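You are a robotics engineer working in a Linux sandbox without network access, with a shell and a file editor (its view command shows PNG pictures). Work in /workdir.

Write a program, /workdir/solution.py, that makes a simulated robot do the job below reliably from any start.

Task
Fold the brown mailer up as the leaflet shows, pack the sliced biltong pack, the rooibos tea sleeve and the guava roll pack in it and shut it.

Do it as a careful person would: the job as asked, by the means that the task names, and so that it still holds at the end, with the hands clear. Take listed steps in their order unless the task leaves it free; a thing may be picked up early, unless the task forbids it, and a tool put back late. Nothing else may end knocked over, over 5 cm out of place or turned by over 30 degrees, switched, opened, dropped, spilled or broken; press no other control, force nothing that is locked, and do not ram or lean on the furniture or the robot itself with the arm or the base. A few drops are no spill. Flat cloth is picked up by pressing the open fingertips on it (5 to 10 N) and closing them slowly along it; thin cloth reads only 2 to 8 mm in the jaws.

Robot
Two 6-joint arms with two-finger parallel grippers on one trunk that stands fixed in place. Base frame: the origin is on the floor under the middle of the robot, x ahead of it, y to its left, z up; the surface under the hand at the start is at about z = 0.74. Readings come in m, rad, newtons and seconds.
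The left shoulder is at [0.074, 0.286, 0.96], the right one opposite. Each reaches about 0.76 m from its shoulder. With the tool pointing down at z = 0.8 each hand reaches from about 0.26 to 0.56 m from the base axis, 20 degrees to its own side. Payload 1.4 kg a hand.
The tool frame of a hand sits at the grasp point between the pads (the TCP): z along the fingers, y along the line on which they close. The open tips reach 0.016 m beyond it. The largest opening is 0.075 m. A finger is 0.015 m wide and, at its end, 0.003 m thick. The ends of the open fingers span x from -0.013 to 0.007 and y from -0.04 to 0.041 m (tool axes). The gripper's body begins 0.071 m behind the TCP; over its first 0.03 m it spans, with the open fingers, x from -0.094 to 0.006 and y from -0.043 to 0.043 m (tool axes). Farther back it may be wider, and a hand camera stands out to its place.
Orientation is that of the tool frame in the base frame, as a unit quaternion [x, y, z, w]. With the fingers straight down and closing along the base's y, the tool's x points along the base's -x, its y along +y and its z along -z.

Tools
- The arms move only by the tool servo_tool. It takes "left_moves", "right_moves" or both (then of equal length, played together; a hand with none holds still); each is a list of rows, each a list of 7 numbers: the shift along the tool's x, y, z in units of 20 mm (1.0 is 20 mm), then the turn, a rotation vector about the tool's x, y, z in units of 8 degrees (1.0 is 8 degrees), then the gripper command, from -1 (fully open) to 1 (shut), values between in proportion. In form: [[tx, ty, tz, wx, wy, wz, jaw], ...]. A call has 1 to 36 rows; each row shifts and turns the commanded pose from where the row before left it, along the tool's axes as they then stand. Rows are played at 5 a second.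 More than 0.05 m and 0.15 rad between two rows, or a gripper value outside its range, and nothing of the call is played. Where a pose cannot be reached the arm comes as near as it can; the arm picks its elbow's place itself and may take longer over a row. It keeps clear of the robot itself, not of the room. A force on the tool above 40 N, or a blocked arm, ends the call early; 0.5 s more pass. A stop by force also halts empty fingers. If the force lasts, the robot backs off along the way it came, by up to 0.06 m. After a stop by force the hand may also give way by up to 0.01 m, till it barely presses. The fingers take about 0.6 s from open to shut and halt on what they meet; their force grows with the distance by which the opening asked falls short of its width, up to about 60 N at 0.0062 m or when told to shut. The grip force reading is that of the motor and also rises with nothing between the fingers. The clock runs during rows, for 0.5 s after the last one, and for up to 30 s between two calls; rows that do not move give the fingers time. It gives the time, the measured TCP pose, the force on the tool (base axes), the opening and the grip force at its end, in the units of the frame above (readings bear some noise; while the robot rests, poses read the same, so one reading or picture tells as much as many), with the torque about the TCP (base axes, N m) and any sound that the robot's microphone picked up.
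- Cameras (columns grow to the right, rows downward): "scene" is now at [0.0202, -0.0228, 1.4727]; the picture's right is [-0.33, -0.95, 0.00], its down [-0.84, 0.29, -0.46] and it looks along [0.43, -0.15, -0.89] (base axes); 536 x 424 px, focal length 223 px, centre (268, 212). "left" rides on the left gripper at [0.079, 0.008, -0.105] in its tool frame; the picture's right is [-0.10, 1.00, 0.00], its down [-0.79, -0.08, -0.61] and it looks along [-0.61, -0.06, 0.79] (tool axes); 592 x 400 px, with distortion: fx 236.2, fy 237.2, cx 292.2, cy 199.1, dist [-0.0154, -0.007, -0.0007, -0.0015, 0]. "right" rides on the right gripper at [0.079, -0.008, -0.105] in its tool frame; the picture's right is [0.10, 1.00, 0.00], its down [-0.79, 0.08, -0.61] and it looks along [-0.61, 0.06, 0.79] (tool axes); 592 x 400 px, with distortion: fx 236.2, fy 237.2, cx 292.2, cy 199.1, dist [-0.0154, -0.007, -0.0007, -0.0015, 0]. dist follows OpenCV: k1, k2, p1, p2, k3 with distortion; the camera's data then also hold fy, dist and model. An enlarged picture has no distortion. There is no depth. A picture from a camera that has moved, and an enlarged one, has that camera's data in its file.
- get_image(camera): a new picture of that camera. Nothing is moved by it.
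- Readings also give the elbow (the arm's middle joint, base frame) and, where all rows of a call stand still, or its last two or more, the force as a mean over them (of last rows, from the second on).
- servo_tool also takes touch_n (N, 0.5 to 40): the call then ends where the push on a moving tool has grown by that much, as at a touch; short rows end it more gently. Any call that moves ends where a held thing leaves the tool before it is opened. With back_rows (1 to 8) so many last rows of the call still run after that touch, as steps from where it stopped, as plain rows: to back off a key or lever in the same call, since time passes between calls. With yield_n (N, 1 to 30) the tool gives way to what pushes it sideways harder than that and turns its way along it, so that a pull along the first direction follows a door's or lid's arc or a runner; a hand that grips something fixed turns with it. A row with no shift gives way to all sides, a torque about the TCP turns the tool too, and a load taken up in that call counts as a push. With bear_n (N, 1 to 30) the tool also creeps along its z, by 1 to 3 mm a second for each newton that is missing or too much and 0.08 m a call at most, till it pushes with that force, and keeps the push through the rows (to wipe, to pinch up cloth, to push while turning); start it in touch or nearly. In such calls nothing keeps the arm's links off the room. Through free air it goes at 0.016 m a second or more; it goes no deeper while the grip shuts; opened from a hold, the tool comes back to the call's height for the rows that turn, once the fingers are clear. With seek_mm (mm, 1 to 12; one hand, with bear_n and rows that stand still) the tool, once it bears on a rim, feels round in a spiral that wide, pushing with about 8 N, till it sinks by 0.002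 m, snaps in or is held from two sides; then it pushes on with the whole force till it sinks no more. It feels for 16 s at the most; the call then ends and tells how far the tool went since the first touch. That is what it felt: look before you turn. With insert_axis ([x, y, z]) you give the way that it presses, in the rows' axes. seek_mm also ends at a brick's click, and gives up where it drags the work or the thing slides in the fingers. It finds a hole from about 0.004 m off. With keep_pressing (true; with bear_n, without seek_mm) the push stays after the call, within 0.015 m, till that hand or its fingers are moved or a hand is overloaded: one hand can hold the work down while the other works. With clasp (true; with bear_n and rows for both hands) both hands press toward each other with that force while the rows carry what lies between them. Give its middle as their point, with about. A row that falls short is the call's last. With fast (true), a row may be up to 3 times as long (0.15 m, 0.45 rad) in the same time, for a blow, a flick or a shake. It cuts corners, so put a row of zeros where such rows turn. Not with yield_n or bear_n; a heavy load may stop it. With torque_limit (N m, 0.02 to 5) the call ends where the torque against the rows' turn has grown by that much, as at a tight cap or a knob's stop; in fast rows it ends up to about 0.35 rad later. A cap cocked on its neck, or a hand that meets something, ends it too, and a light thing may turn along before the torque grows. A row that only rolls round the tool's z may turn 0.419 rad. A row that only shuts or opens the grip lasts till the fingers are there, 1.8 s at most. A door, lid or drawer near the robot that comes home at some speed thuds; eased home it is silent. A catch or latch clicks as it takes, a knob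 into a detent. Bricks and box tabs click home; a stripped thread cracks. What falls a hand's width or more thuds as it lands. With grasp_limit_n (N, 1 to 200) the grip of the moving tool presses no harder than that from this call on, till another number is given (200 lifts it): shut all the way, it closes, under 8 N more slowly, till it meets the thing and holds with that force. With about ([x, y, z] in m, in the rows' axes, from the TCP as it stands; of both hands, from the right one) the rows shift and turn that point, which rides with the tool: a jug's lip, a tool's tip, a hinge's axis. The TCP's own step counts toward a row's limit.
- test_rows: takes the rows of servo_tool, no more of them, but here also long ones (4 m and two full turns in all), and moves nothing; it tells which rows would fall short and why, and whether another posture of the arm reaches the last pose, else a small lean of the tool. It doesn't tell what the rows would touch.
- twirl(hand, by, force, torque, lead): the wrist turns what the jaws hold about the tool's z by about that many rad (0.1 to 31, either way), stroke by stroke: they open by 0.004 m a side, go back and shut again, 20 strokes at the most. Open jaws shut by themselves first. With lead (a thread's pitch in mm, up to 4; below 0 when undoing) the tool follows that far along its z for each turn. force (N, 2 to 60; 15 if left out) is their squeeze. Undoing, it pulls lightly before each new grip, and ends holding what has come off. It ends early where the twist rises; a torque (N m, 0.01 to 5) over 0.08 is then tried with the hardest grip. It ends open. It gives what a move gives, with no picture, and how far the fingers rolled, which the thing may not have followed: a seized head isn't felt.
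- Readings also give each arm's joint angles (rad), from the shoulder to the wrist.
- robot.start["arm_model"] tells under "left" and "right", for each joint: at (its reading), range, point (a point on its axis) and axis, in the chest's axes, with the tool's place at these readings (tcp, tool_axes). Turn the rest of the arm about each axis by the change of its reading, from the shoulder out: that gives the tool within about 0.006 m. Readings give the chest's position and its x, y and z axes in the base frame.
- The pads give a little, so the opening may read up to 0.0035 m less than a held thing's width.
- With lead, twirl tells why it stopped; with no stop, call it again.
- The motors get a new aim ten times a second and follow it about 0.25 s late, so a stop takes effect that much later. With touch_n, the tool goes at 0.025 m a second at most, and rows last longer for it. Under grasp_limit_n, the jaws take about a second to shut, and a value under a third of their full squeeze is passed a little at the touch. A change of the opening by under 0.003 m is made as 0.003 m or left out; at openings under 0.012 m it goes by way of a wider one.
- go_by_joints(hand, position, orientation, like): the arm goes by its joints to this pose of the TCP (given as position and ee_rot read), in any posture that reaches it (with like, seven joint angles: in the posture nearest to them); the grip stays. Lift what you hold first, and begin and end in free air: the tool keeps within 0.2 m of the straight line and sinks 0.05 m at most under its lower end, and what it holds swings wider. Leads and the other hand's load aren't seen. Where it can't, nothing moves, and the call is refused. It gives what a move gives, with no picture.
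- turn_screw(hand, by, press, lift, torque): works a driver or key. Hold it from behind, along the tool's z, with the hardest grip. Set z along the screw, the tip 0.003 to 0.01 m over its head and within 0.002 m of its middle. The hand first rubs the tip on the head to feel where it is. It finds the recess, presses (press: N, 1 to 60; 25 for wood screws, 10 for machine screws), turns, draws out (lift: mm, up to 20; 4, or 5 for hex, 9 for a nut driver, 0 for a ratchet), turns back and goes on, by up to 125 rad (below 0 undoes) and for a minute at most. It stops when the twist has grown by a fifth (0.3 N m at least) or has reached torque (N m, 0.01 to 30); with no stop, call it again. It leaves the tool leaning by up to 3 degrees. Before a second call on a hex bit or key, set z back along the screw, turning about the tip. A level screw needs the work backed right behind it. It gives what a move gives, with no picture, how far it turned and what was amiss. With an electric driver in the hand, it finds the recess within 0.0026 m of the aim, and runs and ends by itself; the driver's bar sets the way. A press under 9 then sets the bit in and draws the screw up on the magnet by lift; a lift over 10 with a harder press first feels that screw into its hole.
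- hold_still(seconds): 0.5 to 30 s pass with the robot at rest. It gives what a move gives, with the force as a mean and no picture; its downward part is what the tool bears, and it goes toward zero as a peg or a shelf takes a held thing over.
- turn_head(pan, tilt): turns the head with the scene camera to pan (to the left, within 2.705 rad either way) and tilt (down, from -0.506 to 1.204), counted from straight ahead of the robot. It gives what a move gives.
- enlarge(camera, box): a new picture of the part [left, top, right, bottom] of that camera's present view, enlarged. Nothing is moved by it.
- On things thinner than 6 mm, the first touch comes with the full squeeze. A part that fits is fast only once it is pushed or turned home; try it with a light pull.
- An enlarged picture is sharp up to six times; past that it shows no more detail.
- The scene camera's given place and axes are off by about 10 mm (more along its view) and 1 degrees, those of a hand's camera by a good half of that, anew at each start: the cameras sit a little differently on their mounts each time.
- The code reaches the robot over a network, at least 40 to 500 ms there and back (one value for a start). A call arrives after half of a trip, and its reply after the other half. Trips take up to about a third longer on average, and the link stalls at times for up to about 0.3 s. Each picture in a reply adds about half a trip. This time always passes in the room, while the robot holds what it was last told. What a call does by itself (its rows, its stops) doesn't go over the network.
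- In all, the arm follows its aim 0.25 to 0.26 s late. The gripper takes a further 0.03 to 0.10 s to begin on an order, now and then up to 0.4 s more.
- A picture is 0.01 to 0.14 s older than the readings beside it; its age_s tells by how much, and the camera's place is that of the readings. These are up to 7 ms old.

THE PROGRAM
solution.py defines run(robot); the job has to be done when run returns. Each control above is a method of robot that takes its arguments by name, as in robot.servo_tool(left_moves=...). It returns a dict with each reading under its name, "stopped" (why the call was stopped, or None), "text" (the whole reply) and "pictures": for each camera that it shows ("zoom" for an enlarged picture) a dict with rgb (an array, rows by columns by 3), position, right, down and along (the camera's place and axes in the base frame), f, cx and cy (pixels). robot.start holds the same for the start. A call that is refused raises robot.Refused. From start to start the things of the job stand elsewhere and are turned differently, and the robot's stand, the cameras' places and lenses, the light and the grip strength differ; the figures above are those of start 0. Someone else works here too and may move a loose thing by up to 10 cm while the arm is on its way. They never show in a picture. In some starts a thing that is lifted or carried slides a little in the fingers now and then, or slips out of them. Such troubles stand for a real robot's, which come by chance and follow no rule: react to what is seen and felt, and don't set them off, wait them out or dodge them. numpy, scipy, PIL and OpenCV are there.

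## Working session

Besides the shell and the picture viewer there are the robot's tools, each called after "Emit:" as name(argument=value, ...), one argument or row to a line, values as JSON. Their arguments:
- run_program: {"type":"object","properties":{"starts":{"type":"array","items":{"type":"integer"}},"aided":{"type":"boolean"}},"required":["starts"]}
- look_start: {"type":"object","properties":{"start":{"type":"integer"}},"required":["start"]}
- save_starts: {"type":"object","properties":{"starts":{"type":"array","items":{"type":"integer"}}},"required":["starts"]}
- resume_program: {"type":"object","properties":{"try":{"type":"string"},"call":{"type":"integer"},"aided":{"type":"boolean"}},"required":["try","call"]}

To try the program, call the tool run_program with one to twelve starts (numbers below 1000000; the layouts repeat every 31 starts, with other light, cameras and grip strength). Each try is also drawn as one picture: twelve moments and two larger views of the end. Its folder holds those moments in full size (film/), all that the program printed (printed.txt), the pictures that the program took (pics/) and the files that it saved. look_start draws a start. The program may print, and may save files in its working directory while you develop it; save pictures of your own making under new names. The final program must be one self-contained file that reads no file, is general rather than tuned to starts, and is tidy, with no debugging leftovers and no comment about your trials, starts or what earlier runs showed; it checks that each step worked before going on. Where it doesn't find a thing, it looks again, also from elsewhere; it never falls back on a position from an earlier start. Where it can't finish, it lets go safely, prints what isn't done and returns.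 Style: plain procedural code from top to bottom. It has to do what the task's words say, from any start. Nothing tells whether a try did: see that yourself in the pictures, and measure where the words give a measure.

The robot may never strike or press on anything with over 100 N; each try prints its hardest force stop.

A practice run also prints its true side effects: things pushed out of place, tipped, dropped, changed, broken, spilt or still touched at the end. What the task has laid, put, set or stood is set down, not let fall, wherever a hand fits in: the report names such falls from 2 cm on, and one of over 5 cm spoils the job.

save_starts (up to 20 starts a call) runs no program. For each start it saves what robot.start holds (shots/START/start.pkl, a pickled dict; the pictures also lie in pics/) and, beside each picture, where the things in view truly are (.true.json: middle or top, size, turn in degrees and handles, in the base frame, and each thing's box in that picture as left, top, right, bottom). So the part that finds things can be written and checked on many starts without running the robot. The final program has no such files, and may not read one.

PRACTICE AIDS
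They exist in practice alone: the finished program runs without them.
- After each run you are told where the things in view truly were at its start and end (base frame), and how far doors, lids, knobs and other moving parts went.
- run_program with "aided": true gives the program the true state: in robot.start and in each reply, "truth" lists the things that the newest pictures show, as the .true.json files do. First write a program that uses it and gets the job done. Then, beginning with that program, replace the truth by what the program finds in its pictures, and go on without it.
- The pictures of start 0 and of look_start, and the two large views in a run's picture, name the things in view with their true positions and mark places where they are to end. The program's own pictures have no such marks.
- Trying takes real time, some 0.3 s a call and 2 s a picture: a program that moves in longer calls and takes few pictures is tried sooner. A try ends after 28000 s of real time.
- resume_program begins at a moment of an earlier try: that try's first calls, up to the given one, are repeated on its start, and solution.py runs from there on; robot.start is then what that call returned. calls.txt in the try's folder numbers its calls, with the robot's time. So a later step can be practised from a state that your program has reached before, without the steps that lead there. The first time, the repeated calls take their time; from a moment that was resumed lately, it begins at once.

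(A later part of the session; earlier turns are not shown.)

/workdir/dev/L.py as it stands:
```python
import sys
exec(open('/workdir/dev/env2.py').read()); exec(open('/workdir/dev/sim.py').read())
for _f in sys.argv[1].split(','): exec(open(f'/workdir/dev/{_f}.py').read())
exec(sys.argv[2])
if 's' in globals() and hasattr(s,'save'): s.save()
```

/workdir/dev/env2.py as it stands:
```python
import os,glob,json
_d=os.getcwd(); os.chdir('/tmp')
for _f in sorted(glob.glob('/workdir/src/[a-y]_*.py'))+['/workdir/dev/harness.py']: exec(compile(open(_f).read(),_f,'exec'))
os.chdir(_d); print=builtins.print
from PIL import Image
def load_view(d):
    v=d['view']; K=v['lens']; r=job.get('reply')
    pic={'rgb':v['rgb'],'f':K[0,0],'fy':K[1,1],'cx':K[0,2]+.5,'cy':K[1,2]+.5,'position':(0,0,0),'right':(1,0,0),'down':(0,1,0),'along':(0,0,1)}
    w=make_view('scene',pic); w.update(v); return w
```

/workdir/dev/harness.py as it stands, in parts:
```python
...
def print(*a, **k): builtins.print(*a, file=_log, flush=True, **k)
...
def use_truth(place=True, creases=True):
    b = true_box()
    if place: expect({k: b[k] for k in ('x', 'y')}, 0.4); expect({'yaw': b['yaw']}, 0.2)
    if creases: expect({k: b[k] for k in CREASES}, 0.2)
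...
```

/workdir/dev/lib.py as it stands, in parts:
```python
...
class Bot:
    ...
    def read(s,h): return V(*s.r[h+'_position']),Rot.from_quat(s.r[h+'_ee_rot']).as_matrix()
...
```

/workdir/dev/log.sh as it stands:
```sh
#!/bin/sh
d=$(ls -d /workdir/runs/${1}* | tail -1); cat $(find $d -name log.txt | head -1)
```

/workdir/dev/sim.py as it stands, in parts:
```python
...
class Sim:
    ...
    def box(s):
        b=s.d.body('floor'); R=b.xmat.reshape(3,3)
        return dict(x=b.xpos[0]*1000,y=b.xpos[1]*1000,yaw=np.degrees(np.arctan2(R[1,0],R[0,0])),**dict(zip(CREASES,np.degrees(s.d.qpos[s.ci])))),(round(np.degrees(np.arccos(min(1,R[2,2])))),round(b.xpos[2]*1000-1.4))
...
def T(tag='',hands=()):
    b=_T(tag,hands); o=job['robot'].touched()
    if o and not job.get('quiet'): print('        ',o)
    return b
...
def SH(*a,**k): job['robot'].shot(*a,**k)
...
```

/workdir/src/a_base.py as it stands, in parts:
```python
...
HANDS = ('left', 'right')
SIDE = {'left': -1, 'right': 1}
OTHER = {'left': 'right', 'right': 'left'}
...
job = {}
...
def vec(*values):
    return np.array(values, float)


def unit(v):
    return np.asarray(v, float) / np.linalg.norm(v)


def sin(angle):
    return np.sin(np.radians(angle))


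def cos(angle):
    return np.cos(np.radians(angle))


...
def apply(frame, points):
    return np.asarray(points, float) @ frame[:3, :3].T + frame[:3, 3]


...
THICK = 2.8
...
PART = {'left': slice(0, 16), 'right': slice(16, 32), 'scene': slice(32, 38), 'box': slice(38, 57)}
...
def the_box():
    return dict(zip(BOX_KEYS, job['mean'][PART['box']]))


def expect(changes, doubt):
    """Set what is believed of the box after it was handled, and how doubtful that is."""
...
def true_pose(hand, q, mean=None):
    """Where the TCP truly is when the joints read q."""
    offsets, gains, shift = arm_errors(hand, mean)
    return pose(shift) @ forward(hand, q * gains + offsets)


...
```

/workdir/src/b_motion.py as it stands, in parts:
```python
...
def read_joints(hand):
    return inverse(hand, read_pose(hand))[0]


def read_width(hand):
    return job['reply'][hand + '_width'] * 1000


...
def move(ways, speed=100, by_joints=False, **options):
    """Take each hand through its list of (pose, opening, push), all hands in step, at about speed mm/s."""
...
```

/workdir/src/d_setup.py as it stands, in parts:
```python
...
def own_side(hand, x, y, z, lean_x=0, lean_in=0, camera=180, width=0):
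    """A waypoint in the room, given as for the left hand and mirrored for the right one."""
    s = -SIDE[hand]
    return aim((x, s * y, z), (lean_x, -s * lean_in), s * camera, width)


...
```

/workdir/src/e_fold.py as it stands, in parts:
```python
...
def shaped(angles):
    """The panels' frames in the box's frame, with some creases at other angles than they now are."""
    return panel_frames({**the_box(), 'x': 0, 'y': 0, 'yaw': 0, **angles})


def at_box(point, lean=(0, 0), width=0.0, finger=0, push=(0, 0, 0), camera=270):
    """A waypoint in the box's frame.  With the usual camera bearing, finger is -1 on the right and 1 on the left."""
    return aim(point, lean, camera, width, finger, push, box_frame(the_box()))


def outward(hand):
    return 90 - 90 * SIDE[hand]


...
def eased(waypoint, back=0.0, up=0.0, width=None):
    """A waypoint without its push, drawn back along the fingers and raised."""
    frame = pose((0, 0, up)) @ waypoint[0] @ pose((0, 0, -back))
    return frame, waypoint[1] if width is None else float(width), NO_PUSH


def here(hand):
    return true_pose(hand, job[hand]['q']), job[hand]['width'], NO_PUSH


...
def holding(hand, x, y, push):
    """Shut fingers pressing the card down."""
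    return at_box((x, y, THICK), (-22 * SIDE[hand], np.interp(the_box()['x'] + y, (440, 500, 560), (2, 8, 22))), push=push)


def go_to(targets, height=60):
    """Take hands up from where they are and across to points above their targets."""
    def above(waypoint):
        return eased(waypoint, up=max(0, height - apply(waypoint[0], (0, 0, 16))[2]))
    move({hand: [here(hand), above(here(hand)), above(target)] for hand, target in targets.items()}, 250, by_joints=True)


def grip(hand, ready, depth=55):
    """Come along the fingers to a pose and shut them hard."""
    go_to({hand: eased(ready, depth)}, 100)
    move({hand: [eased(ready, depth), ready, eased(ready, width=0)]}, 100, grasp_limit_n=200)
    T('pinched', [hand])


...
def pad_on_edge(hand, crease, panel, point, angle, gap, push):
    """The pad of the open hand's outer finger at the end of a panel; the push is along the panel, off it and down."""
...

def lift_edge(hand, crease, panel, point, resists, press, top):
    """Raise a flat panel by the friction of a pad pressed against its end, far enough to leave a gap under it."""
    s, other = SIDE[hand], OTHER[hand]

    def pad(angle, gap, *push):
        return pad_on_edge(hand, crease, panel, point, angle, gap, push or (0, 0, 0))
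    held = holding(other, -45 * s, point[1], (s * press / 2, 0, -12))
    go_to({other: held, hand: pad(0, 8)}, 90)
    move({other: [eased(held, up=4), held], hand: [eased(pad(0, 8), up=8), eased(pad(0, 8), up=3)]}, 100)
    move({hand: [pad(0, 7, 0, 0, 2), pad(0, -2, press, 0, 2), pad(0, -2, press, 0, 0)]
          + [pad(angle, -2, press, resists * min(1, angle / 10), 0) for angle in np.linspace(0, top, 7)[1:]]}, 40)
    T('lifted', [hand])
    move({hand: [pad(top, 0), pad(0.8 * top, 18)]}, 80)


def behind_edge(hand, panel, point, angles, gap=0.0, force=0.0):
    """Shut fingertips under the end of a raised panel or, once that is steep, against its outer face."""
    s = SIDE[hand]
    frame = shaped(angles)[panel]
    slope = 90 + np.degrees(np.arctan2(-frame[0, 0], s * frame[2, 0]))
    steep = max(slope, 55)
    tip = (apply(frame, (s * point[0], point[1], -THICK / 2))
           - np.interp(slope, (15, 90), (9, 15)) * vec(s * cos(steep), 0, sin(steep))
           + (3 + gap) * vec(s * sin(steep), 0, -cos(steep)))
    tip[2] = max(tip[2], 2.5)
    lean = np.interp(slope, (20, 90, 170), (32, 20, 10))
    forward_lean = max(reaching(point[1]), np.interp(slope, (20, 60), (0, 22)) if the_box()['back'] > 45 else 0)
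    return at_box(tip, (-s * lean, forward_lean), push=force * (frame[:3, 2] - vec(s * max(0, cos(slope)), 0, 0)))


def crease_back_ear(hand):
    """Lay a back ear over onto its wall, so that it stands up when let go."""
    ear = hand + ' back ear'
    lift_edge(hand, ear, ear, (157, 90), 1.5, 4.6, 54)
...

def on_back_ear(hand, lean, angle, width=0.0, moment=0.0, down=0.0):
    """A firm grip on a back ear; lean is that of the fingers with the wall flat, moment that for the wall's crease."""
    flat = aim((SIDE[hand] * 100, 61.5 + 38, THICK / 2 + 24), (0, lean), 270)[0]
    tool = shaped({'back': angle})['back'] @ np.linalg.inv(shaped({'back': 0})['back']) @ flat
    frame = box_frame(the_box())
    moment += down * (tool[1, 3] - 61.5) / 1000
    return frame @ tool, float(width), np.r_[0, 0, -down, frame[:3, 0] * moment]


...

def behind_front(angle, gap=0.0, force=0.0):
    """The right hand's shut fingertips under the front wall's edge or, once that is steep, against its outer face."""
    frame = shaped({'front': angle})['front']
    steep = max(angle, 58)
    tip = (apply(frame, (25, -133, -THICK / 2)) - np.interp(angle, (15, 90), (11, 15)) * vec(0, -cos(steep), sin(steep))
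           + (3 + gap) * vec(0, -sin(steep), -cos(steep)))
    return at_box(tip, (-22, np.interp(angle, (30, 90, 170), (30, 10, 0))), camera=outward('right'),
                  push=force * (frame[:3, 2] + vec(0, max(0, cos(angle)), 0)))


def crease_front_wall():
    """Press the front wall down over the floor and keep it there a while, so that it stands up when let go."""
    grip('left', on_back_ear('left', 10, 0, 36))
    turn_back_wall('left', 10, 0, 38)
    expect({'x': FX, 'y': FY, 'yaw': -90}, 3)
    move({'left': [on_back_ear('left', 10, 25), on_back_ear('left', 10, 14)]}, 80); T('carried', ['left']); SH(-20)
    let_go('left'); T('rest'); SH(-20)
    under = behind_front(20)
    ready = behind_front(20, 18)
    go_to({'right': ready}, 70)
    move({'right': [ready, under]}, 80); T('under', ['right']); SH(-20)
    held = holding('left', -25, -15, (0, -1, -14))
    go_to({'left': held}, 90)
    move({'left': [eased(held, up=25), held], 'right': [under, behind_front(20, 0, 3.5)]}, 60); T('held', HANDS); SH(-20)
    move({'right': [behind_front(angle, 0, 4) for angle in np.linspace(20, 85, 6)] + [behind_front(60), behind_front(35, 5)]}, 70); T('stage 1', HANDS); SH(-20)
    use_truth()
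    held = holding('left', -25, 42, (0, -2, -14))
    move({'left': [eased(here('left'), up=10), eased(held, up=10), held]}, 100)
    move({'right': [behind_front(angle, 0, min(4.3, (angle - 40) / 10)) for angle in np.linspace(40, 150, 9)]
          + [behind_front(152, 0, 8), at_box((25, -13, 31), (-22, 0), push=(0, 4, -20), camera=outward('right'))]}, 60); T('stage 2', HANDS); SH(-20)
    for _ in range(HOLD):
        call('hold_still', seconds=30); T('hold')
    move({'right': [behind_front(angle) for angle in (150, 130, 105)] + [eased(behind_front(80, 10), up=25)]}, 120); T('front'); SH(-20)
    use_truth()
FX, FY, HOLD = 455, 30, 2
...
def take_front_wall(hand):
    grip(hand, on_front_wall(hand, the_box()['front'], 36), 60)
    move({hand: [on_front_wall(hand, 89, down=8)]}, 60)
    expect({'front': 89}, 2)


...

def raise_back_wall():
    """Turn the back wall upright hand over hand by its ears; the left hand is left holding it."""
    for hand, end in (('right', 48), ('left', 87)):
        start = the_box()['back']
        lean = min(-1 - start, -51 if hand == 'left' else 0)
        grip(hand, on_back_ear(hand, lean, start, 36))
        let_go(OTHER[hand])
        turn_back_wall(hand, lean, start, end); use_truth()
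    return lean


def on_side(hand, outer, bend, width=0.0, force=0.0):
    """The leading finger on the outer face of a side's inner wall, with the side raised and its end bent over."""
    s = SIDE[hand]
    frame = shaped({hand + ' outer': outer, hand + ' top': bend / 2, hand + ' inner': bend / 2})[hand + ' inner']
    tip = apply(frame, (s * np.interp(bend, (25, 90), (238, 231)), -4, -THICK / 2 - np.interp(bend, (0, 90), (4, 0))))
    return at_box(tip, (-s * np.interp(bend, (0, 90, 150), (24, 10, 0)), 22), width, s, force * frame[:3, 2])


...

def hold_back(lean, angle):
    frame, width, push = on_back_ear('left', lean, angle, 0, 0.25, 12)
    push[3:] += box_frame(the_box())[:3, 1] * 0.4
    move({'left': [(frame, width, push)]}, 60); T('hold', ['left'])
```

```bash
cd /workdir && dev/log.sh 034
```

```text
[43] lifted (406,-13,-88.3) Lbe=90 Rt=29 Ri=23 Rbe=90 | r tip[201.5  -0.4  63.1] e[ 4.  -0.4 -3.5] F[4.6 0.2 1.3] w45.2
[44] side (406,-13,-88.3) Lbe=90 Rt=8 Ri=6 Rbe=90
[47] lifted (406,-13,-88.3) Lbe=90 Rt=8 Ri=6 Rbe=90 | l tip[-177.    -3.6   65.2] e[19.3 -3.6 -1.6] F[ 0.1 -0.4 -1.8] w45.2
[48] side (406,-13,-88.3) Lbe=90 Rt=8 Ri=6 Rbe=90
== checkpoint 48 sides t=80
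[50] pinched (406,-13,-88.4) Lbe=91 Rt=8 Ri=6 Rbe=90 | l tip[-99.4  98.7  30.9] e[ 1.  -0.7  5.5] F[1.1 0.2 2.3] w2.1
[51] turned (404,-12,-86.0) back=22 Lbe=89 Rt=8 Ri=6 Rbe=87 | l tip[-98.7  85.3  42.8] e[-2.8  2.9 -0.9] F[0.8 4.6 1.8] w2.1
[52] carried (426,8,-92.9) tilt(2, 3) front=2 back=-6 lid=4 Lbe=87 Rt=8 Ri=6 Rbe=87 | l tip[-103.8  103.7   32.7] e[ 23.3 -11.2  -1. ] F[-0.9 -7.9 -1.3] w2.1
[53] rest (426,7,-92.8) lid=4 Lbe=77 Rt=8 Ri=6 Rbe=87
[55] under (425,7,-92.8) Lbe=77 Rt=8 Ri=6 Rbe=87 | r tip[  5.9 -96.8  14.9] e[-0.7 -1.3  1.5] F[-1.8  0.7 -1.5] w0.0
[57] held (425,7,-92.8) Lbe=77 Rt=8 Ri=6 Rbe=87 | l tip[-57.   -0.3   0.2] e[ -7.6 -12.5  -2.3] F[-1.5 -0.1 14.6] w0.0 | r tip[ -2.  -67.1  40.6] e[-8.4 26.8 25.9] F[ 1.3  0.2 -1. ] w0.0
[58] stage 1 (425,7,-92.8) Lbe=77 Rt=8 Ri=6 Rbe=87 | l tip[-56.4  -0.7   0.2] e[ -7.1 -12.8  -2.3] F[-2.6 -0.8 15.1] w0.0 | r tip[  5.9 -89.5  30.8] e[-0.4  1.4  3.9] F[0.3 0.  1.1] w0.0
[60] stage 2 (425,6,-92.8) Lbe=77 Rt=8 Ri=6 Rbe=87 | l tip[-30.8  30.1   0.3] e[ -4.3 -11.5  -2.3] F[-2.7  0.3 15.4] w0.0 | r tip[43.  -4.4  4.5] e[ 18.    7.9 -26.1] F[ 1.7 -2.9  8.3] w0.0
[61] hold (425,6,-92.8) Lbe=77 Rt=8 Ri=6 Rbe=87
[62] hold (425,6,-92.8) Lbe=77 Rt=8 Ri=6 Rbe=87
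[63] front (425,6,-92.8) Lbe=77 Rt=8 Ri=6 Rbe=87
== checkpoint 63 front t=176
  IK [65] right -47.9 [  76.9   69.6  147.5 -128.7  -58.8   78.4]
  ![65] None ["right hand out of reach, approached as far as the arm can: row 6 (row 6: the arm would meet the robot's body; short by 0.023 m and 0.192 rad)"]
  IK [66] right -52.4 [  76.9   94.9  126.8 -133.2  -58.8   78.4]
  ![66] None ["right hand out of reach, approached as far as the arm can: row 1 (row 1: the arm would meet the robot's body; short by 0.016 m and 0.035 rad)"]
[66] pinched (425,6,-92.8) Lbe=77 Rt=8 Ri=6 Rbe=87 | r tip[-40.9 -70.4  53.6] e[0. 0. 0.] F[-0.7  0.4  0.4] w35.6
[71] pinch (420,8,-92.8) Lbe=77 Rt=8 Ri=6 Rbe=87 | l tip[-61.3 -55.5  26.1] e[ 2.9 -0.7  2. ] F[-0.2 -2.7  1.3] w48.9
[72] left front ear (420,8,-92.8) Lbe=77 Rt=8 Ri=6 Rbe=87
  IK [73] left -66.3 [ -84.8   77.   156.2 -154.2   63.8  -76.6]
  ![73] stopped in row 7 (left hand): the force on the tool passed its limit at 40 N (the readings are from after the stop); the commanded pose is now the measured one []
  IK [74] left -67.4 [ -84.8  100.7  133.6 -155.3   63.8  -76.6]
  ![74] None ["left hand out of reach, approached as far as the arm can: row 14 (row 14: the arm would meet the robot's body; short by 0.005 m and 0.105 rad)"]
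[74] pinched (422,-13,-96.1) Lbe=77 Rt=8 Ri=6 Rbe=87 | l tip[ -90.  -101.3   12.8] e[0. 0. 0.] F[0.1 0.9 3.8] w36.1
  IK [79] right -2.8 [  20.9   29.8  139.3    3.8   29.4 -120.5]
[79] pinch (427,-3,-94.4) Lbe=77 Rt=8 Ri=6 Rbe=87 | r tip[ 74.8 -67.   24. ] e[-0. -1. -0.] F[-0.2 -2.2  0.1] w37.2
  IK [80] right -2.4 [  20.5   28.9  139.5    4.8   29.5 -120.1]
[80] right front ear (427,-3,-94.4) Lbe=77 Rt=8 Ri=6 Rbe=87
[82] carried (426,-3,-93.9) Lbe=77 Rt=8 Ri=6 Rbe=87
== checkpoint 82 ears t=230
  IK [84] right -28.2 [ 19.1  70.7  26.3  92.8   1.2 -22.7]
  IK [85] right -26.1 [ 19.1  72.6  26.3  90.8   1.2 -22.7]
  ![85] stopped in row 5 (right hand): the arm was blocked; the commanded pose is now the measured one []
[85] pinched (426,-3,-93.9) Lbe=77 Rt=8 Ri=6 Rbe=87 | r tip[124.3  44.3  -0.8] e[0. 0. 0.] F[-1.6  4.5 -1.2] w0.0
  IK [87] right -21.5 [ 19.1  78.2  26.3  85.2   1.2 -22.8]
  ![87] stopped in row 16 (right hand): the arm was blocked (hand on something outside); the commanded pose is now the measured one []
[87] turned (375,7,-109.9) Lbe=77 Rt=7 Ri=6 Rbe=37 | r tip[ 49.8 163.   87.3] e[0. 0. 0.] F[ 3.6 -3.4  5.8] w0.0
  IK [88] left -115.8 [-26.6  83.2  26.3 121.2  -1.6   5.7]
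  ![88] stopped in row 7 (left hand): the force on the tool passed its limit at 40 N (the readings are from after the stop); the commanded pose is now the measured one []
  IK [89] left -116.1 [-26.6  86.3  26.3 118.1  -1.6   5.7]
[89] pinched (413,-6,-106.1) Lbe=45 Rt=7 Ri=6 Rbe=62 | l tip[-122.1   -9.9    2.2] e[-8.5 26.2 50.4] F[-5.3 -6.1 18.9] w0.0
  IK [91] left -96.1 [-26.9  89.3  26.3 115.1  -1.9   6. ]
[91] turned (417,-15,-105.7) Lbe=69 Rt=7 Ri=6 Rbe=57 | l tip[-109.   -24.5   19.8] e[ -2.3 -23.5 -20. ] F[ 1.8  2.8 -2.2] w0.0
== checkpoint 91 back t=253
```

View /workdir/runs/034_start29/film.png

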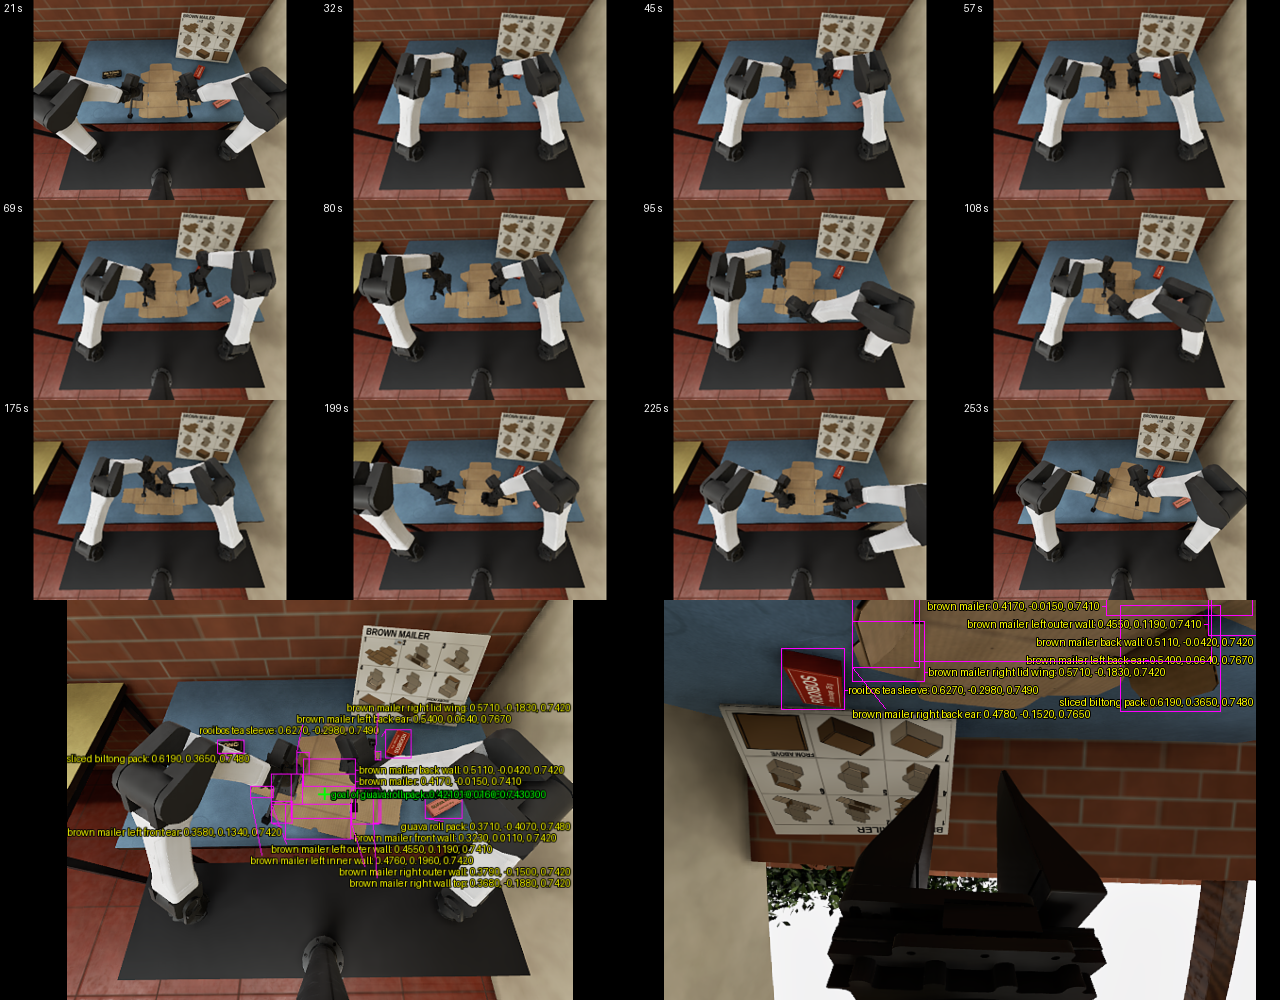

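```bash
cd /workdir && cat dev/h1.py dev/h2.py; dev/log.sh 032 | tail -22; dev/log.sh 033 | tail -22
```

```text
def run(robot):
    begin(robot)
    for h in HANDS: take_over(h)
    job['reply']=call('hold_still',seconds=0.5)
    use_truth(); move({hand: [own_side(hand, 380, 200, 100, 0, 0, 180)] for hand in HANDS}, 250, by_joints=True)
    hand,wall='right','back'; ear, y = f'{hand} {wall} ear', 90
    lift_edge(hand, ear, ear, (157, y), (-45 * SIDE[hand], y), 1.5, 4.6, 54)
    T('let go'); use_truth()
    start = the_box()[ear]
    def behind(angle, gap=0.0, force=0.0): return behind_edge(hand, ear, (157, 90), {ear: angle}, gap, force)
    ready = behind(start, 12)
    move({hand: [eased(ready, 15), eased(ready, 5)]}, 100)
    move({hand: [ready] + [behind(angle, 0, min(2, (angle - start) / 10)) for angle in np.linspace(start, 95, 6)]}, 70); T('at 95',[hand])
    move({hand: [behind(70),behind(40,10)]},70); T('released')
    move({hand: [behind(60,0,1),behind(95,0,2)]},70); T('at 95',[hand])
    for i in range(4): call('hold_still',seconds=30); T('held')
    move({hand: [behind(70),behind(40,10)]},70); T('released')
    call('hold_still',seconds=30); T('rested')
    for k in range(3):
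        move({hand: [behind(60,0,1),behind(95,0,2),behind(70),behind(40,10)]},70); T('cycle')
    # press flat from inside
    move({hand: [eased(here(hand),up=70)]},100)
    move({hand: [at_box((120,90,80),(0,14)),at_box((125,90,30),(0,14)),at_box((140,90,3),(0,14),push=(0,0,-5))]},60); T('flat',[hand])
    move({hand: [at_box((140,90,80),(0,14))]},60); T('up')
def run(robot):
    begin(robot)
    for h in HANDS: take_over(h)
    job['reply']=call('hold_still',seconds=0.5)
    use_truth(); move({hand: [own_side(hand, 380, 200, 100, 0, 0, 180)] for hand in HANDS}, 250, by_joints=True)
    crease_ear('left','back'); crease_ear('right','back'); 
    move({hand: [eased(here(hand),up=60),own_side(hand, 400, 200, 120, 0, 0, 180)] for hand in HANDS}, 250); T('ears'); checkpoint()
    take_ear('right','back',0); zoom((100,80,40))
    turn_wall('right','back',0,46); use_truth(); zoom((100,80,40))
    take_ear('left','back',1); let_go('right'); T('handed'); use_truth()
    turn_wall('left','back',1,94); use_truth(); zoom((-100,40,40)); call('get_image',camera='right')
    call('hold_still',seconds=20); T('held',['left'])
    move({'left': [on_ear('left', 'back', 1, angle) for angle in (80, 65, 50)]}, 80); T('back',['left'])
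    let_go('left'); T('free'); checkpoint()
[28] lifted (406,-14,-88.6) Lbe=46 | l tip[-113.2   85.9   45.6] e[-1.7 -2.6 -2.9] F[-5.3 -1.3  2.2] w45.2
[29] let go (406,-14,-88.6) Lbe=19
[31] swept (406,-14,-88.6) Lbe=172 | l tip[-55.9  88.    9.9] e[ 2.3 -2.   2.6] F[-1.4 -1.   3.4] w0.0
[32] left back ear (406,-14,-88.7) Lbe=90
[35] lifted (406,-13,-88.6) Lbe=90 Rbe=41 | r tip[118.2  88.4  43. ] e[ 5.7 -1.1 -5.5] F[ 5.3 -2.8  1.4] w45.5
[36] let go (406,-13,-88.6) Lbe=90 Rbe=15
[38] swept (406,-13,-88.6) Lbe=90 Rbe=172 | r tip[58.4 90.4 10.7] e[0.4 0.1 3.3] F[ 0.6 -0.7  5. ] w0.0
[39] right back ear (406,-13,-88.6) Lbe=90 Rbe=90
[40] ears (406,-13,-88.3) Lbe=90 Rbe=90
== checkpoint 40  t=61
[43] pinched (405,-17,-88.0) Lbe=90 Rbe=90 | r tip[99.3 81.7 22.3] e[ 2.5 -0.1  4.9] F[-0.3 -0.7  2. ] w2.1
[45] turned (406,-17,-88.7) back=45 Lbe=90 Rbe=90 | r tip[100.2  55.7  22.7] e[ 4.1 -8.2 -3.9] F[ 0.8 -2.5  8.3] w2.1
  IK [47] left -6.1 [-25.4  68.   26.3  90.1   0.5  27.8]
  IK [48] left -3.9 [-25.4  69.8  26.3  88.2   0.5  27.8]
[49] pinched (407,-17,-88.3) back=45 lid=-2 Lbe=90 Rbe=91 | l tip[-97.7  65.4  42. ] e[ 1.9 -1.7  3.9] F[2.  4.1 0.7] w2.1
[50] handed (407,-17,-88.3) back=45 lid=-2 Lbe=90 Rbe=90
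[51] turned (407,-17,-88.3) tilt(1, 1) back=92 lid=-2 Lbe=90 Rbe=90 | l tip[-99.4  32.1  31.5] e[ 0.6 -5.1  2. ] F[0.1 1.5 6.5] w2.1
[54] held (407,-17,-88.1) tilt(1, 1) back=92 lid=-2 Lbe=90 Rbe=90 | l tip[-99.1  32.3  31.6] e[ 0.7 -5.5  1.9] F[0.6 1.1 4.6] w2.1
[55] back (406,-20,-88.3) back=50 Lbe=90 Rbe=90 | l tip[-100.2   62.3   42.6] e[ 2.8 -2.8  4.1] F[-3.7 -5.2  0.3] w2.1
[56] free (406,-20,-88.3) back=46 Lbe=90 Rbe=90
== checkpoint 56  t=105
[59] pinched (406,-20,-88.4) back=46 Lbe=90 Rbe=90 | r tip[101.9  63.7  28.4] e[ 2.  -0.4  1.4] F[ 0.2 -1.1  1.2] w2.1
[60] tilted (459,20,-89.8) tilt(20, 22) back=43 Lbe=90 Rbe=90 | r tip[101.3  72.9  26.9] e[1.1 2.9 3. ] F[ 2.4 -3.9  3.4] w2.1
[63] under (459,20,-89.8) tilt(20, 22) back=43 Lbe=90 Rbe=90 | l tip[ -25.1 -131.2   13.5] e[ 0.4 -1.7  0.1] F[-0.3 -2.4  0. ] w0.0
[65] rest (471,20,-89.8) tilt(40, 40) back=41 Lbe=90 Rbe=90
[68] held (460,21,-90.9) front=20 back=40 Lbe=90 Rbe=90 | l tip[ -22.6 -125.7   19.1] e[-0.3  4.9  5.5] F[-0.2 -3.1 -5. ] w0.0 | r tip[ 31.6 -17.1   4.2] e[5.  2.2 1.4] F[ 3.  -3.1 16.4] w0.0
[70] stage 1 (463,22,-92.0) front=80 back=40 Lbe=90 Rbe=90 | l tip[-22.1 -73.2  64.8] e[-1.7  5.8  7.1] F[-1.8 -5.5 -0.7] w0.0 | r tip[ 31.9 -17.1   4. ] e[4.  4.5 1.2] F[ 2.5 -2.1 17.6] w0.0
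[72] rel (463,22,-92.0) front=39 back=40 Lbe=90 Rbe=90
[74] stage 2 (463,22,-92.2) front=147 back=40 Lfe=-26 Lbe=90 Rfe=-26 Rbe=90 | l tip[-21.8 -11.2  34.2] e[ 3.  -5.8 26.4] F[-2.  -3.  18.1] w0.0 | r tip[33.2 33.3  4.7] e[ 7.9 -8.3  2.3] F[ 5.  -3.7 18.6] w0.0
[76] front (463,22,-92.2) front=78 back=40 Lfe=-15 Lbe=90 Rfe=-15 Rbe=90
== checkpoint 77  t=138
```

```bash
cd /workdir && cp src/e_fold.py dev/e_fold_v2.py && python - <<'E'
import re
p='src/e_fold.py'; s=open(p).read()
a=s.index("def lift_edge("); b=s.index("def behind_edge(")
s=s[:a]+'''def lift_edge(hand, crease, panel, point, resists, press, top):
    """Raise a flat panel by the friction of a pad pressed against its end, far enough to leave a gap under it."""
    s, other = SIDE[hand], OTHER[hand]

    def pad(angle, gap, *push):
        return pad_on_edge(hand, crease, panel, point, angle, gap, push or (0, 0, 0))
    held = holding(other, -45 * s, point[1], (s * press / 2, 0, -12))
    go_to({other: held, hand: pad(0, 8)}, 90)
    move({other: [eased(held, up=8), eased(held, up=2), held],
          hand: [eased(pad(0, 9), up=12), eased(pad(0, 9), up=5), pad(0, 9, 0, 0, 6)]}, 100)
    T('down', HANDS)
    felt_top(hand, 0, -s); felt_top(other, THICK)
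    move({hand: [pad(0, -2, press, 0, 3), pad(0, -2, press, 0, 0)]}, 40)
    T('pressed', [hand])
    move({hand: [pad(angle, -2, press, resists * min(1, angle / 10), 0) for angle in np.linspace(0, top, 7)[1:]]}, 40)
    T('lifted', [hand])
    move({hand: [pad(top, 0), pad(0.8 * top, 18)]}, 80)


def felt_top(hand, height, finger=0):
    """Update the belief from a fingertip that rests on something of known height."""
    def tip(mean):
        return apply(true_pose(hand, read_joints(hand), mean), (0, finger * read_width(hand) / 2, 16))[2]
    mean, spread = job['mean'], job['spread']
    slopes = np.array([(tip(mean + 0.01 * e) - tip(mean)) * 100 for e in np.eye(len(mean))])
    print('   felt', hand, round(tip(mean) - height, 1), 'sd', round(np.sqrt(slopes @ spread @ slopes), 1))
    spread = spread + np.diag(np.isin(np.arange(len(mean)), PART[hand].start + 8) * 2.0 ** 2)
    gain = spread @ slopes / (slopes @ spread @ slopes + 1)
    job['mean'] = mean + gain * (height - tip(mean))
    job['spread'] = spread - np.outer(gain, slopes @ spread)


'''+s[b:]
a=s.index("def on_back_ear("); b=s.index("def behind_front(")
s=s[:a]+'''def on_back_ear(hand, angle, lean, width=0.0, force=0.0, down=0.0):
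    """A grip on a back ear with the wall at some angle, pushing the wall further and the box down."""
    spot = apply(shaped({'back': angle})['back'], (SIDE[hand] * 100, 61.5 + 44, 33))
    onward = unit(np.cross((1, 0, 0), spot - (0, 61.5, THICK / 2)))
    return at_box(spot + 10 * vec(0, sin(lean), -cos(lean)), (0, lean), width, push=force * onward - vec(0, 0, down))


def turn_back_wall(floor_point, end, leans, squeeze):
    """With the right hand on the floor, the left one swings the back wall up by its ear."""
    start = the_box()['back']
    held = at_box((*floor_point, THICK), (-20, leans[1] / 2), push=(0, 2, -18))
    ready = on_back_ear('left', start, leans[0], 36)
    go_to({'right': held}, 100)
    move({'right': [eased(held, up=15), eased(held, up=2), held]}, 100)
    grip('left', ready, squeeze)
    move({'left': [on_back_ear('left', start + (end - start) * part, np.interp(part, (0, 1), leans), 0, min(5, 20 * part))
                   for part in np.linspace(0, 1, 7)[1:]]}, 60)
    expect({'back': end}, 2); T('turned', HANDS); SH(-70)


'''+s[b:]
s=s.replace("def grip(hand, ready, depth=55):","def grip(hand, ready, squeeze=200, depth=55):").replace("100, grasp_limit_n=200)","100, grasp_limit_n=squeeze)").replace("36), 60)\n    move({hand: [on_front","36), depth=60)\n    move({hand: [on_front")
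s=s.replace('''    grip('left', on_back_ear('left', 10, 0, 36))
    turn_back_wall('left', 10, 0, 38)
    expect({'x': FX, 'y': FY, 'yaw': -90}, 3)
    move({'left': [on_back_ear('left', 10, 25), on_back_ear('left', 10, 14)]}, 80); T('carried', ['left']); SH(-20)
''','''    turn_back_wall((0, 30), 42, (5, 47), 200)
    move({'left': [on_back_ear('left', 17, 22)] * 2, 'right': [here('right'), eased(here('right'), 60)]}, 80); T('back', HANDS)
    expect({'x': FX, 'y': FY, 'yaw': -90, 'back': 17}, 3)
    move({'left': [on_back_ear('left', 17, 22)]}, 80); T('carried', ['left']); SH(-20)
''')
a=s.index("def raise_back_wall("); b=s.index("def on_side(")
s=s[:a]+'''def raise_back_wall():
    """Turn the back wall upright; the left hand is left holding it and the box."""
    move({'right': [own_side('right', 380, 130, 130)]}, 250, by_joints=True)
    turn_back_wall((10, -10), 88, (15, 44), 15)
    move({'left': [on_back_ear('left', 89, 44, down=12)] * 2}, 60, grasp_limit_n=200); T('hold', HANDS)
    move({'right': [here('right'), eased(here('right'), 90)]}, 100); T('alone', HANDS); SH(-70)


'''+s[b:]
s=s[:s.index("def hold_back(")]
open(p,'w').write(s)
E
time python dev/L.py g2 "
s=local(x=405,y=-13,yaw=-88,sets={'left back ear':90,'right back ear':90}); HOLD=0; job['quiet']=1
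start_side('left'); start_side('right'); job['quiet']=0; crease_front_wall()"
```

```text
[2] down (405,-13,-88.0) Lbe=90 Rbe=90 | l tip[-240.5   -1.5    4. ] e[-0.1 -1.4  0.4] F[0.6 0.4 9.3] w44.9 | r tip[43.6 -2.5  3.9] e[-1.4 -2.4  1.1] F[ 2.3  0.7 15.3] w-0.1
   felt left 0.5 sd 12.5
   felt right 1.1 sd 12.6
[3] pressed (405,-13,-88.0) Lbe=90 Rbe=90 | l tip[-231.2    0.3    4.9] e[-1.7  0.3  1.4] F[-6.7 -2.4 -1.7] w45.3
[4] lifted (405,-13,-88.0) Lt=26 Li=29 Lbe=90 Rbe=90 | l tip[-200.6    0.3   64.7] e[-2.9  0.2 -1.8] F[-5.2 -0.6  0.1] w45.2
[5] side (405,-13,-88.0) Lt=10 Li=11 Lbe=90 Rbe=90
[7] down (405,-13,-88.0) Lt=10 Li=11 Lbe=90 Rbe=90 | l tip[-43.8  -2.8   3.5] e[ 1.2 -2.7  0.7] F[-2.2  0.7 15.1] w-0.1 | r tip[242.1  -1.4   2.8] e[ 1.7 -1.3 -0.7] F[-0.2  0.7  8.5] w44.9
   felt right -0.5 sd 5.0
   felt left 0.7 sd 6.1
[8] pressed (405,-13,-88.0) Lt=10 Li=11 Lbe=90 Rbe=90 | r tip[230.4  -0.5   3.5] e[ 0.8 -0.4 -0. ] F[ 6.2 -0.2 -2.7] w45.3
[9] lifted (405,-13,-88.0) Lt=10 Li=11 Lbe=90 Rt=27 Ri=28 Rbe=90 | r tip[200.   -0.3  64.5] e[ 2.2 -0.2 -2. ] F[ 5.  -0.8 -0.1] w45.2
[10] side (405,-13,-88.0) Lt=10 Li=11 Lbe=90 Rt=10 Ri=11 Rbe=90
  LIMIT 13 {'left': (np.float64(-1.4), array([-23.6,  64.2,  34.6,  76.9,   2.4,  25.4]))}
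  LIMIT 14 {'left': (np.float64(2.6), array([-23.6,  62.5,  38.6,  73.5,   2.4,  25.4]))}
[14] pinched (405,-12,-88.0) Lt=10 Li=11 Lbe=90 Rt=10 Ri=11 Rbe=90 | l tip[-99.8 105.2  21.6] e[-0.4 -1.  -2.9] F[1.8 2.6 1.5] w3.1
         L:pad>Lbackear:58 L:tip>floor:12 R:tip>floor:20
[15] turned (405,-12,-87.9) back=43 Lt=10 Li=11 Lbe=90 Rt=10 Ri=11 Rbe=90 | l tip[-100.    78.3   45.6] e[-0.7 -1.2 -2.9] F[ 3.4 10.1 -4.3] w3.1 | r tip[ 0.2 28.2  3.9] e[-0.3 -1.6  1.1] F[-0.4 -2.5 21.5] w-0.2
         L:pad>Lbackear:58 R:tip>floor:19
[16] back (406,-11,-87.8) back=18 Lt=10 Li=11 Lbe=90 Rt=10 Ri=11 Rbe=90 | l tip[-99.9  95.9  34.7] e[-1.4 -1.  -1.8] F[-3.7 -6.7  0.2] w3.1 | r tip[21.2  6.1 55.6] e[-0.1  0.5  1.2] F[-3.   4.  -1.2] w-0.0
         L:pad>Lbackear:58 R:tip>floor:21
[17] carried (456,31,-89.8) back=18 Lt=10 Li=11 Lbe=90 Rt=10 Ri=11 Rbe=90 | l tip[-99.7  95.9  34.7] e[-1.5 -0.9 -1.9] F[-3.2 -8.6 -0. ] w3.1
         L:pad>Lbackear:58
[18] rest (459,31,-89.8) tilt(16, 17) back=16 Lt=10 Li=11 Lbe=90 Rt=10 Ri=11 Rbe=90
         L:pad>Lbackear:12
[20] under (459,31,-89.8) tilt(16, 17) back=16 Lt=10 Li=11 Lbe=90 Rt=10 Ri=11 Rbe=90 | r tip[  25.7 -129.1   14.1] e[-0.2  0.6  0.7] F[ 0.6 -0.9 -3.3] w0.0
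[22] held (466,33,-88.0) front=2 back=16 Lt=10 Li=11 Lbe=90 Rt=10 Ri=11 Rbe=90 | l tip[-26.1 -26.3   2.8] e[-3.2 -1.2  0.1] F[-0.3  1.5 17.5] w-0.2 | r tip[  15.2 -108.2   40.1] e[-8.2 27.7 25.4] F[ 0.2 -0.7 -3. ] w-0.0
         L:tip>floor:15 R:tip>front:4
[23] stage 1 (466,33,-88.0) front=2 back=16 Lt=10 Li=11 Lbe=90 Rt=10 Ri=11 Rbe=90 | l tip[-25.9 -26.5   2.8] e[-3.  -1.3  0.1] F[-0.3  1.6 17.4] w-0.2 | r tip[  23.9 -134.2   25.5] e[ 0.1 -1.2 -1.2] F[-0.6  0.7  2.9] w-0.0
         L:tip>floor:15
[25] stage 2 (466,33,-88.0) front=2 back=16 Lt=10 Li=11 Lbe=90 Rt=10 Ri=11 Rbe=90 | l tip[-28.7  37.7   3. ] e[-3.5 -4.   0.3] F[-0.5  2.7 17.3] w-0.2 | r tip[42.8 -9.1  2.9] e[ 16.7   3.7 -27.7] F[ 3.5 -8.4 11.7] w0.0
         L:tip>floor:15 R:pad>floor:3 R:tip>floor:8
[26] front (466,33,-88.0) front=2 back=16 Lt=10 Li=11 Lbe=90 Rt=10 Ri=11 Rbe=90
         L:tip>floor:15 R:pad>floor:3 R:tip>floor:13
real	0m7.278s
user	0m7.305s
sys	0m0.063s
```

```bash
cd /workdir && python - <<'E'
p='src/e_fold.py'; s=open(p).read()
a=s.index("    under = behind_front(20)"); b=s.index("    use_truth()\n    held = holding('left', -25, 42")
s=s[:a]+'''    def under(y, force=0.0):
        return at_box((25, y, 5), (-22, 32), camera=outward('right'), push=(0, force, 0))
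    held = holding('left', -25, -15, (0, -2, -14))
    go_to({'right': under(-150), 'left': held}, 90)
    move({'right': [eased(under(-150), up=15), under(-150), under(-113)]}, 100); T('under', ['right']); SH(-20)
    move({'left': [eased(holding('left', -25, -10, (0, 0, 0)), up=32), eased(held, up=2), held],
          'right': [under(-113), under(-113, 2), under(-113, 3)]}, 60); T('held', HANDS); SH(-20)
    move({'right': [behind_front(angle, 0, 4) for angle in np.linspace(35, 85, 5)] + [behind_front(60), behind_front(35, 5)]}, 70); T('stage 1', HANDS); SH(-20)
'''+s[b:]
s=s.replace("turn_back_wall((0, 30), 42, (5, 47), 200)","turn_back_wall((0, 30), 46, (10, 52), 200)").replace("on_back_ear('left', 17, 22)","on_back_ear('left', 20, 28)").replace("'back': 17}","'back': 20}")
open(p,'w').write(s)
E
time python dev/L.py g2 "
s=local(x=405,y=-13,yaw=-88,sets={'left back ear':90,'right back ear':90,'left top':8,'left inner':8,'right top':8,'right inner':8}); HOLD=0; 
crease_front_wall(); job['quiet']=1; fold_front_ears(); job['quiet']=0; raise_back_wall(); roll('right')"
```

```text
[4] pinched (405,-12,-87.9) Lt=8 Li=8 Lbe=90 Rt=8 Ri=8 Rbe=90 | l tip[-100.   106.    21.5] e[-0.6 -1.1 -3. ] F[1.3 1.6 1.4] w3.1
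         L:pad>Lbackear:58 R:tip>floor:22
[5] turned (404,-12,-87.4) back=44 Lt=8 Li=8 Lbe=90 Rt=8 Ri=8 Rbe=90 | l tip[-100.1   78.7   46.6] e[-1.7  0.6 -3.2] F[ 3.3 11.1 -5.7] w3.1 | r tip[-0.9 28.4  5.3] e[-1.9 -2.2  2.6] F[-0.1 -2.8 22.3] w-0.3
         L:pad>Lbackear:58 R:tip>floor:24
[6] back (405,-12,-87.4) back=19 Lt=8 Li=8 Lbe=90 Rt=8 Ri=8 Rbe=90 | l tip[-99.9  95.9  36.5] e[-1.7 -1.4 -2.1] F[-3.7 -6.1  0.5] w3.1 | r tip[19.6  3.9 54.6] e[-1.  -0.2  1.4] F[-3.   4.  -1.3] w0.0
         L:pad>Lbackear:58 R:tip>floor:22
[7] carried (454,31,-89.7) back=19 Lt=8 Li=8 Lbe=90 Rt=8 Ri=8 Rbe=90 | l tip[-99.9  96.1  36.5] e[-1.6 -1.3 -2.1] F[-2.9 -7.4  0.3] w3.1
         L:pad>Lbackear:58
[8] rest (457,31,-89.8) tilt(16, 17) back=17 Lt=8 Li=8 Lbe=90 Rt=8 Ri=8 Rbe=90
         L:pad>Lbackear:12
[10] under (458,31,-89.7) tilt(16, 17) back=17 Lt=8 Li=8 Lbe=90 Rt=8 Ri=8 Rbe=90 | r tip[  26.3 -115.     4.9] e[ 0.7  0.7 -0.1] F[ 4.  -2.8  3. ] w0.0
         R:knuckle>plate:37
[11] held (467,30,-87.3) front=17 back=17 Lt=8 Li=8 Lbe=90 Rt=8 Ri=8 Rbe=90 | l tip[-24.  -20.3   4. ] e[2.3 5.3 1.2] F[ 1.   4.8 15.7] w-0.2 | r tip[  21.8 -127.2    3.4] e[ 2.7 -0.9 -1.5] F[-0.2 -3.  -2.4] w-0.1
         L:tip>floor:15 R:finger>front:1 R:tip>front:5
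[12] stage 1 (470,30,-87.1) front=37 back=16 Lt=8 Li=8 Lbe=90 Rt=8 Ri=8 Rbe=90 | l tip[-24.6 -23.9   4. ] e[1.6 4.7 1.2] F[ 0.6  4.5 15.7] w-0.2 | r tip[  18.3 -138.7   25.5] e[ 0.1 -1.2 -1.2] F[-0.6  0.7  2.9] w0.0
         L:tip>floor:29 R:tip>front:13
[14] stage 2 (470,30,-87.1) front=143 back=16 Lt=8 Li=8 Lfe=-6 Lbe=90 Rt=8 Ri=8 Rfe=-6 Rbe=90 | l tip[-27.7  38.1   4.4] e[-2.5 -3.7  1.7] F[-0.6  2.5 17.6] w-0.2 | r tip[ 24.8 -20.2  37.8] e[-0.2 -6.8  6.8] F[  4.7 -14.3  23.4] w-0.2
         floor>Lfrontear:123 floor>Rfrontear:123 Louter>Lfrontear:10 L:tip>floor:19 Router>Rfrontear:10 R:tip>front:22
[15] front (472,30,-86.9) front=74 back=17 Lt=8 Li=8 Lbe=90 Rt=8 Ri=8 Rbe=90
         floor>Lfrontear:120 floor>Rfrontear:120 Louter>Lfrontear:8 L:tip>floor:20 Router>Rfrontear:8 R:tip>front:22
[17] pinched (471,31,-87.9) front=74 back=17 Lt=8 Li=8 Lbe=90 Rt=8 Ri=8 Rbe=90 | r tip[ 44.9 -70.2  31.9] e[-1.6 -0.6 -0.7] F[ 2.9 -2.8  2.1] w3.2
[22] pinch (470,31,-87.1) front=90 back=17 Lt=8 Li=8 Lfe=175 Lbe=90 Rt=8 Ri=8 Rbe=90 | l tip[-70.6 -60.5  22.5] e[-5.  -2.2 -1.4] F[-2.7 -6.6  4.1] w6.4
[23] left front ear (470,31,-87.0) front=90 back=16 Lt=8 Li=8 Lfe=92 Lbe=90 Rt=8 Ri=8 Rbe=90
[25] pinched (470,31,-86.9) front=90 back=17 Lt=8 Li=8 Lfe=91 Lbe=90 Rt=8 Ri=8 Rbe=90 | l tip[-45.1 -61.7  32.6] e[-0.1 -0.1 -1.4] F[-2.4 -4.1  1.1] w3.1
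[30] pinch (470,31,-86.6) front=89 back=17 Lt=8 Li=8 Lfe=90 Lbe=90 Rt=8 Ri=8 Rfe=174 Rbe=90 | r tip[ 72.  -60.5  23.3] e[ 5.6  0.5 -0.6] F[ 2.8 -6.5  3.7] w6.4
[31] right front ear (470,31,-86.6) front=89 back=16 Lt=8 Li=8 Lfe=90 Lbe=90 Rt=8 Ri=8 Rfe=92 Rbe=90
[33] carried (356,13,-89.7) front=89 back=17 Lt=8 Li=8 Lfe=90 Lbe=90 Rt=8 Ri=8 Rfe=91 Rbe=90
[38] pinched (358,26,-89.2) front=73 back=15 Lt=8 Li=8 Lfe=90 Lbe=92 Rt=8 Ri=8 Rfe=90 Rbe=90 | l tip[-99.1  95.4  33.7] e[-12.6  -0.4  -2.2] F[-3.2 -2.1  1.7] w3.1
         L:pad>front:59 L:pad>Lbackear:30 R:tip>floor:39
[39] turned (355,27,-87.7) front=73 back=63 Lt=8 Li=8 Lfe=90 Lbe=93 Rt=8 Ri=8 Rfe=90 Rbe=90 | l tip[-98.8  54.4  45.1] e[-13.6  12.8   5.2] F[-0.1 11.7 -1.4] w3.1 | r tip[ 20.6 -11.9   5.1] e[-3.2 -1.9  2.3] F[ 0.4 -2.5 21.7] w-0.3
         L:pad>Lbackear:30 R:tip>floor:25
[40] hold (355,27,-87.7) front=73 back=63 Lt=8 Li=8 Lfe=90 Lbe=93 Rt=8 Ri=8 Rfe=90 Rbe=90 | l tip[-98.8  54.   44.9] e[-13.5  13.3   5.6] F[-2.   3.6 14.3] w3.1 | r tip[ 20.6 -11.8   5.1] e[-3.1 -1.7  2.3] F[ 0.4 -2.5 21.7] w-0.3
         L:pad>Lbackear:58 R:tip>floor:20
[41] alone (355,27,-87.7) front=73 back=64 Lt=8 Li=8 Lfe=90 Lbe=93 Rt=8 Ri=8 Rfe=90 Rbe=90 | l tip[-98.8  53.5  44.5] e[-13.6  12.7   5.2] F[-2.2  3.4 14.3] w3.1 | r tip[ 50.8 -45.4  82.4] e[-2.  -1.4  1.4] F[-2.7  4.  -1. ] w0.0
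         L:pad>Lbackear:58 R:tip>floor:19
[44] 60 (355,27,-87.7) front=73 back=65 Lt=8 Li=8 Lfe=90 Lbe=92 Rt=8 Ri=8 Rfe=90 Rbe=90 | l tip[-98.9  51.5  43. ] e[-13.6  10.8   3.7] F[-2.5  3.  14.4] w3.1 | r tip[158.1  -4.2 129.1] e[-5.4  0.3  2.3] F[ 2.1 -5.3 -0.1] w-0.0
         L:pad>Lbackear:58
[45] 90 (355,27,-87.7) front=73 back=66 Lt=8 Li=8 Lfe=90 Lbe=92 Rt=8 Ri=8 Rfe=90 Rbe=90 | l tip[-98.9  51.2  42.6] e[-13.6  10.5   3.4] F[-2.6  3.  14.4] w3.1 | r tip[ 89.7  -7.7 133.7] e[-6.6 -1.4  0.9] F[ 3.3 -4.8  0.2] w0.0
         L:pad>Lbackear:58
[46] bend (355,27,-87.7) front=73 back=66 Lt=8 Li=8 Lfe=90 Lbe=92 Rt=8 Ri=8 Rfe=90 Rbe=90 | l tip[-98.9  50.9  42.4] e[-13.6  10.2   3.2] F[-2.6  2.9 14.4] w3.1 | r tip[107.4  -9.4 103.2] e[-3.7 -4.4 -3.6] F[-0.4 -0.5  3.2] w72.0
         L:pad>Lbackear:58
[47] bend (355,27,-87.8) front=73 back=66 Lt=8 Li=8 Lfe=90 Lbe=92 Rt=8 Ri=8 Rfe=90 Rbe=90 | l tip[-98.9  50.6  42.1] e[-13.6   9.9   3. ] F[-2.6  2.9 14.4] w3.1 | r tip[103.9 -12.6  66.6] e[ 5.3 -7.2 -8.2] F[ 3.5 -3.9  1.1] w68.0
         L:pad>Lbackear:58
[48] bend (355,27,-87.8) front=73 back=66 Lt=8 Li=8 Lfe=90 Lbe=92 Rt=8 Ri=8 Rfe=90 Rbe=90 | l tip[-98.9  50.2  41.8] e[-13.6   9.6   2.7] F[-2.6  2.8 14.4] w3.1 | r tip[114.1 -14.3  37.8] e[13.7 -7.9 -8.3] F[ 4.  -3.9  1.1] w52.0
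         L:pad>Lbackear:58
[49] bend (355,27,-87.8) front=73 back=66 Lt=8 Li=8 Lfe=90 Lbe=92 Rt=8 Ri=8 Rfe=79 Rbe=90 | l tip[-98.9  50.   41.7] e[-13.6   9.4   2.5] F[-2.6  2.8 14.4] w3.1 | r tip[123.8 -12.6  25.8] e[15.  -5.9 -5.4] F[-1.3  0.1  3.3] w30.0
         L:pad>Lbackear:58 R:pad>Rfrontear:0
[50] squeezed (356,27,-87.5) front=73 back=67 Lt=8 Li=8 Lfe=90 Lbe=92 Rt=8 Ri=8 Rfe=80 Rbe=90 | l tip[-99.   49.8  41.4] e[-13.3   9.    2.3] F[-2.4  2.6 14.4] w3.1 | r tip[109.4  -7.5  27.9] e[-3.6  0.1 -0.1] F[-5.7  4.2 -2.1] w3.3
         L:pad>Lbackear:58 R:pad>Rfrontear:40
[51] pulled (356,27,-87.5) front=81 back=67 Lt=8 Li=8 Lfe=90 Lbe=92 Rt=8 Ri=8 Rfe=76 Rbe=90 | l tip[-99.1  49.4  41. ] e[-13.3   8.6   1.9] F[-2.5  2.5 14.3] w3.1 | r tip[113.1  -1.2  17.9] e[-0.1  6.2 -4.2] F[-2.4  5.7 17.6] w3.8
         L:pad>Lbackear:58 R:finger>Rfrontear:2 R:pad>Rfrontear:43
[52] free (355,27,-87.5) front=73 back=67 Lt=8 Li=8 Lfe=90 Lbe=92 Rt=8 Ri=8 Rfe=89 Rbe=90 | l tip[-99.1  49.   40.6] e[-13.3   8.1   1.5] F[-2.4  2.5 14.2] w3.1 | r tip[111.5 -27.3  74.5] e[-0.8  0.6  1.4] F[ 0.8  0.3 -2.7] w36.0
         L:pad>Lbackear:58 R:pad>Rfrontear:29 R:pad>Router:27 R:tip>Router:41
real	0m15.072s
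user	0m15.169s
sys	0m0.076s
```

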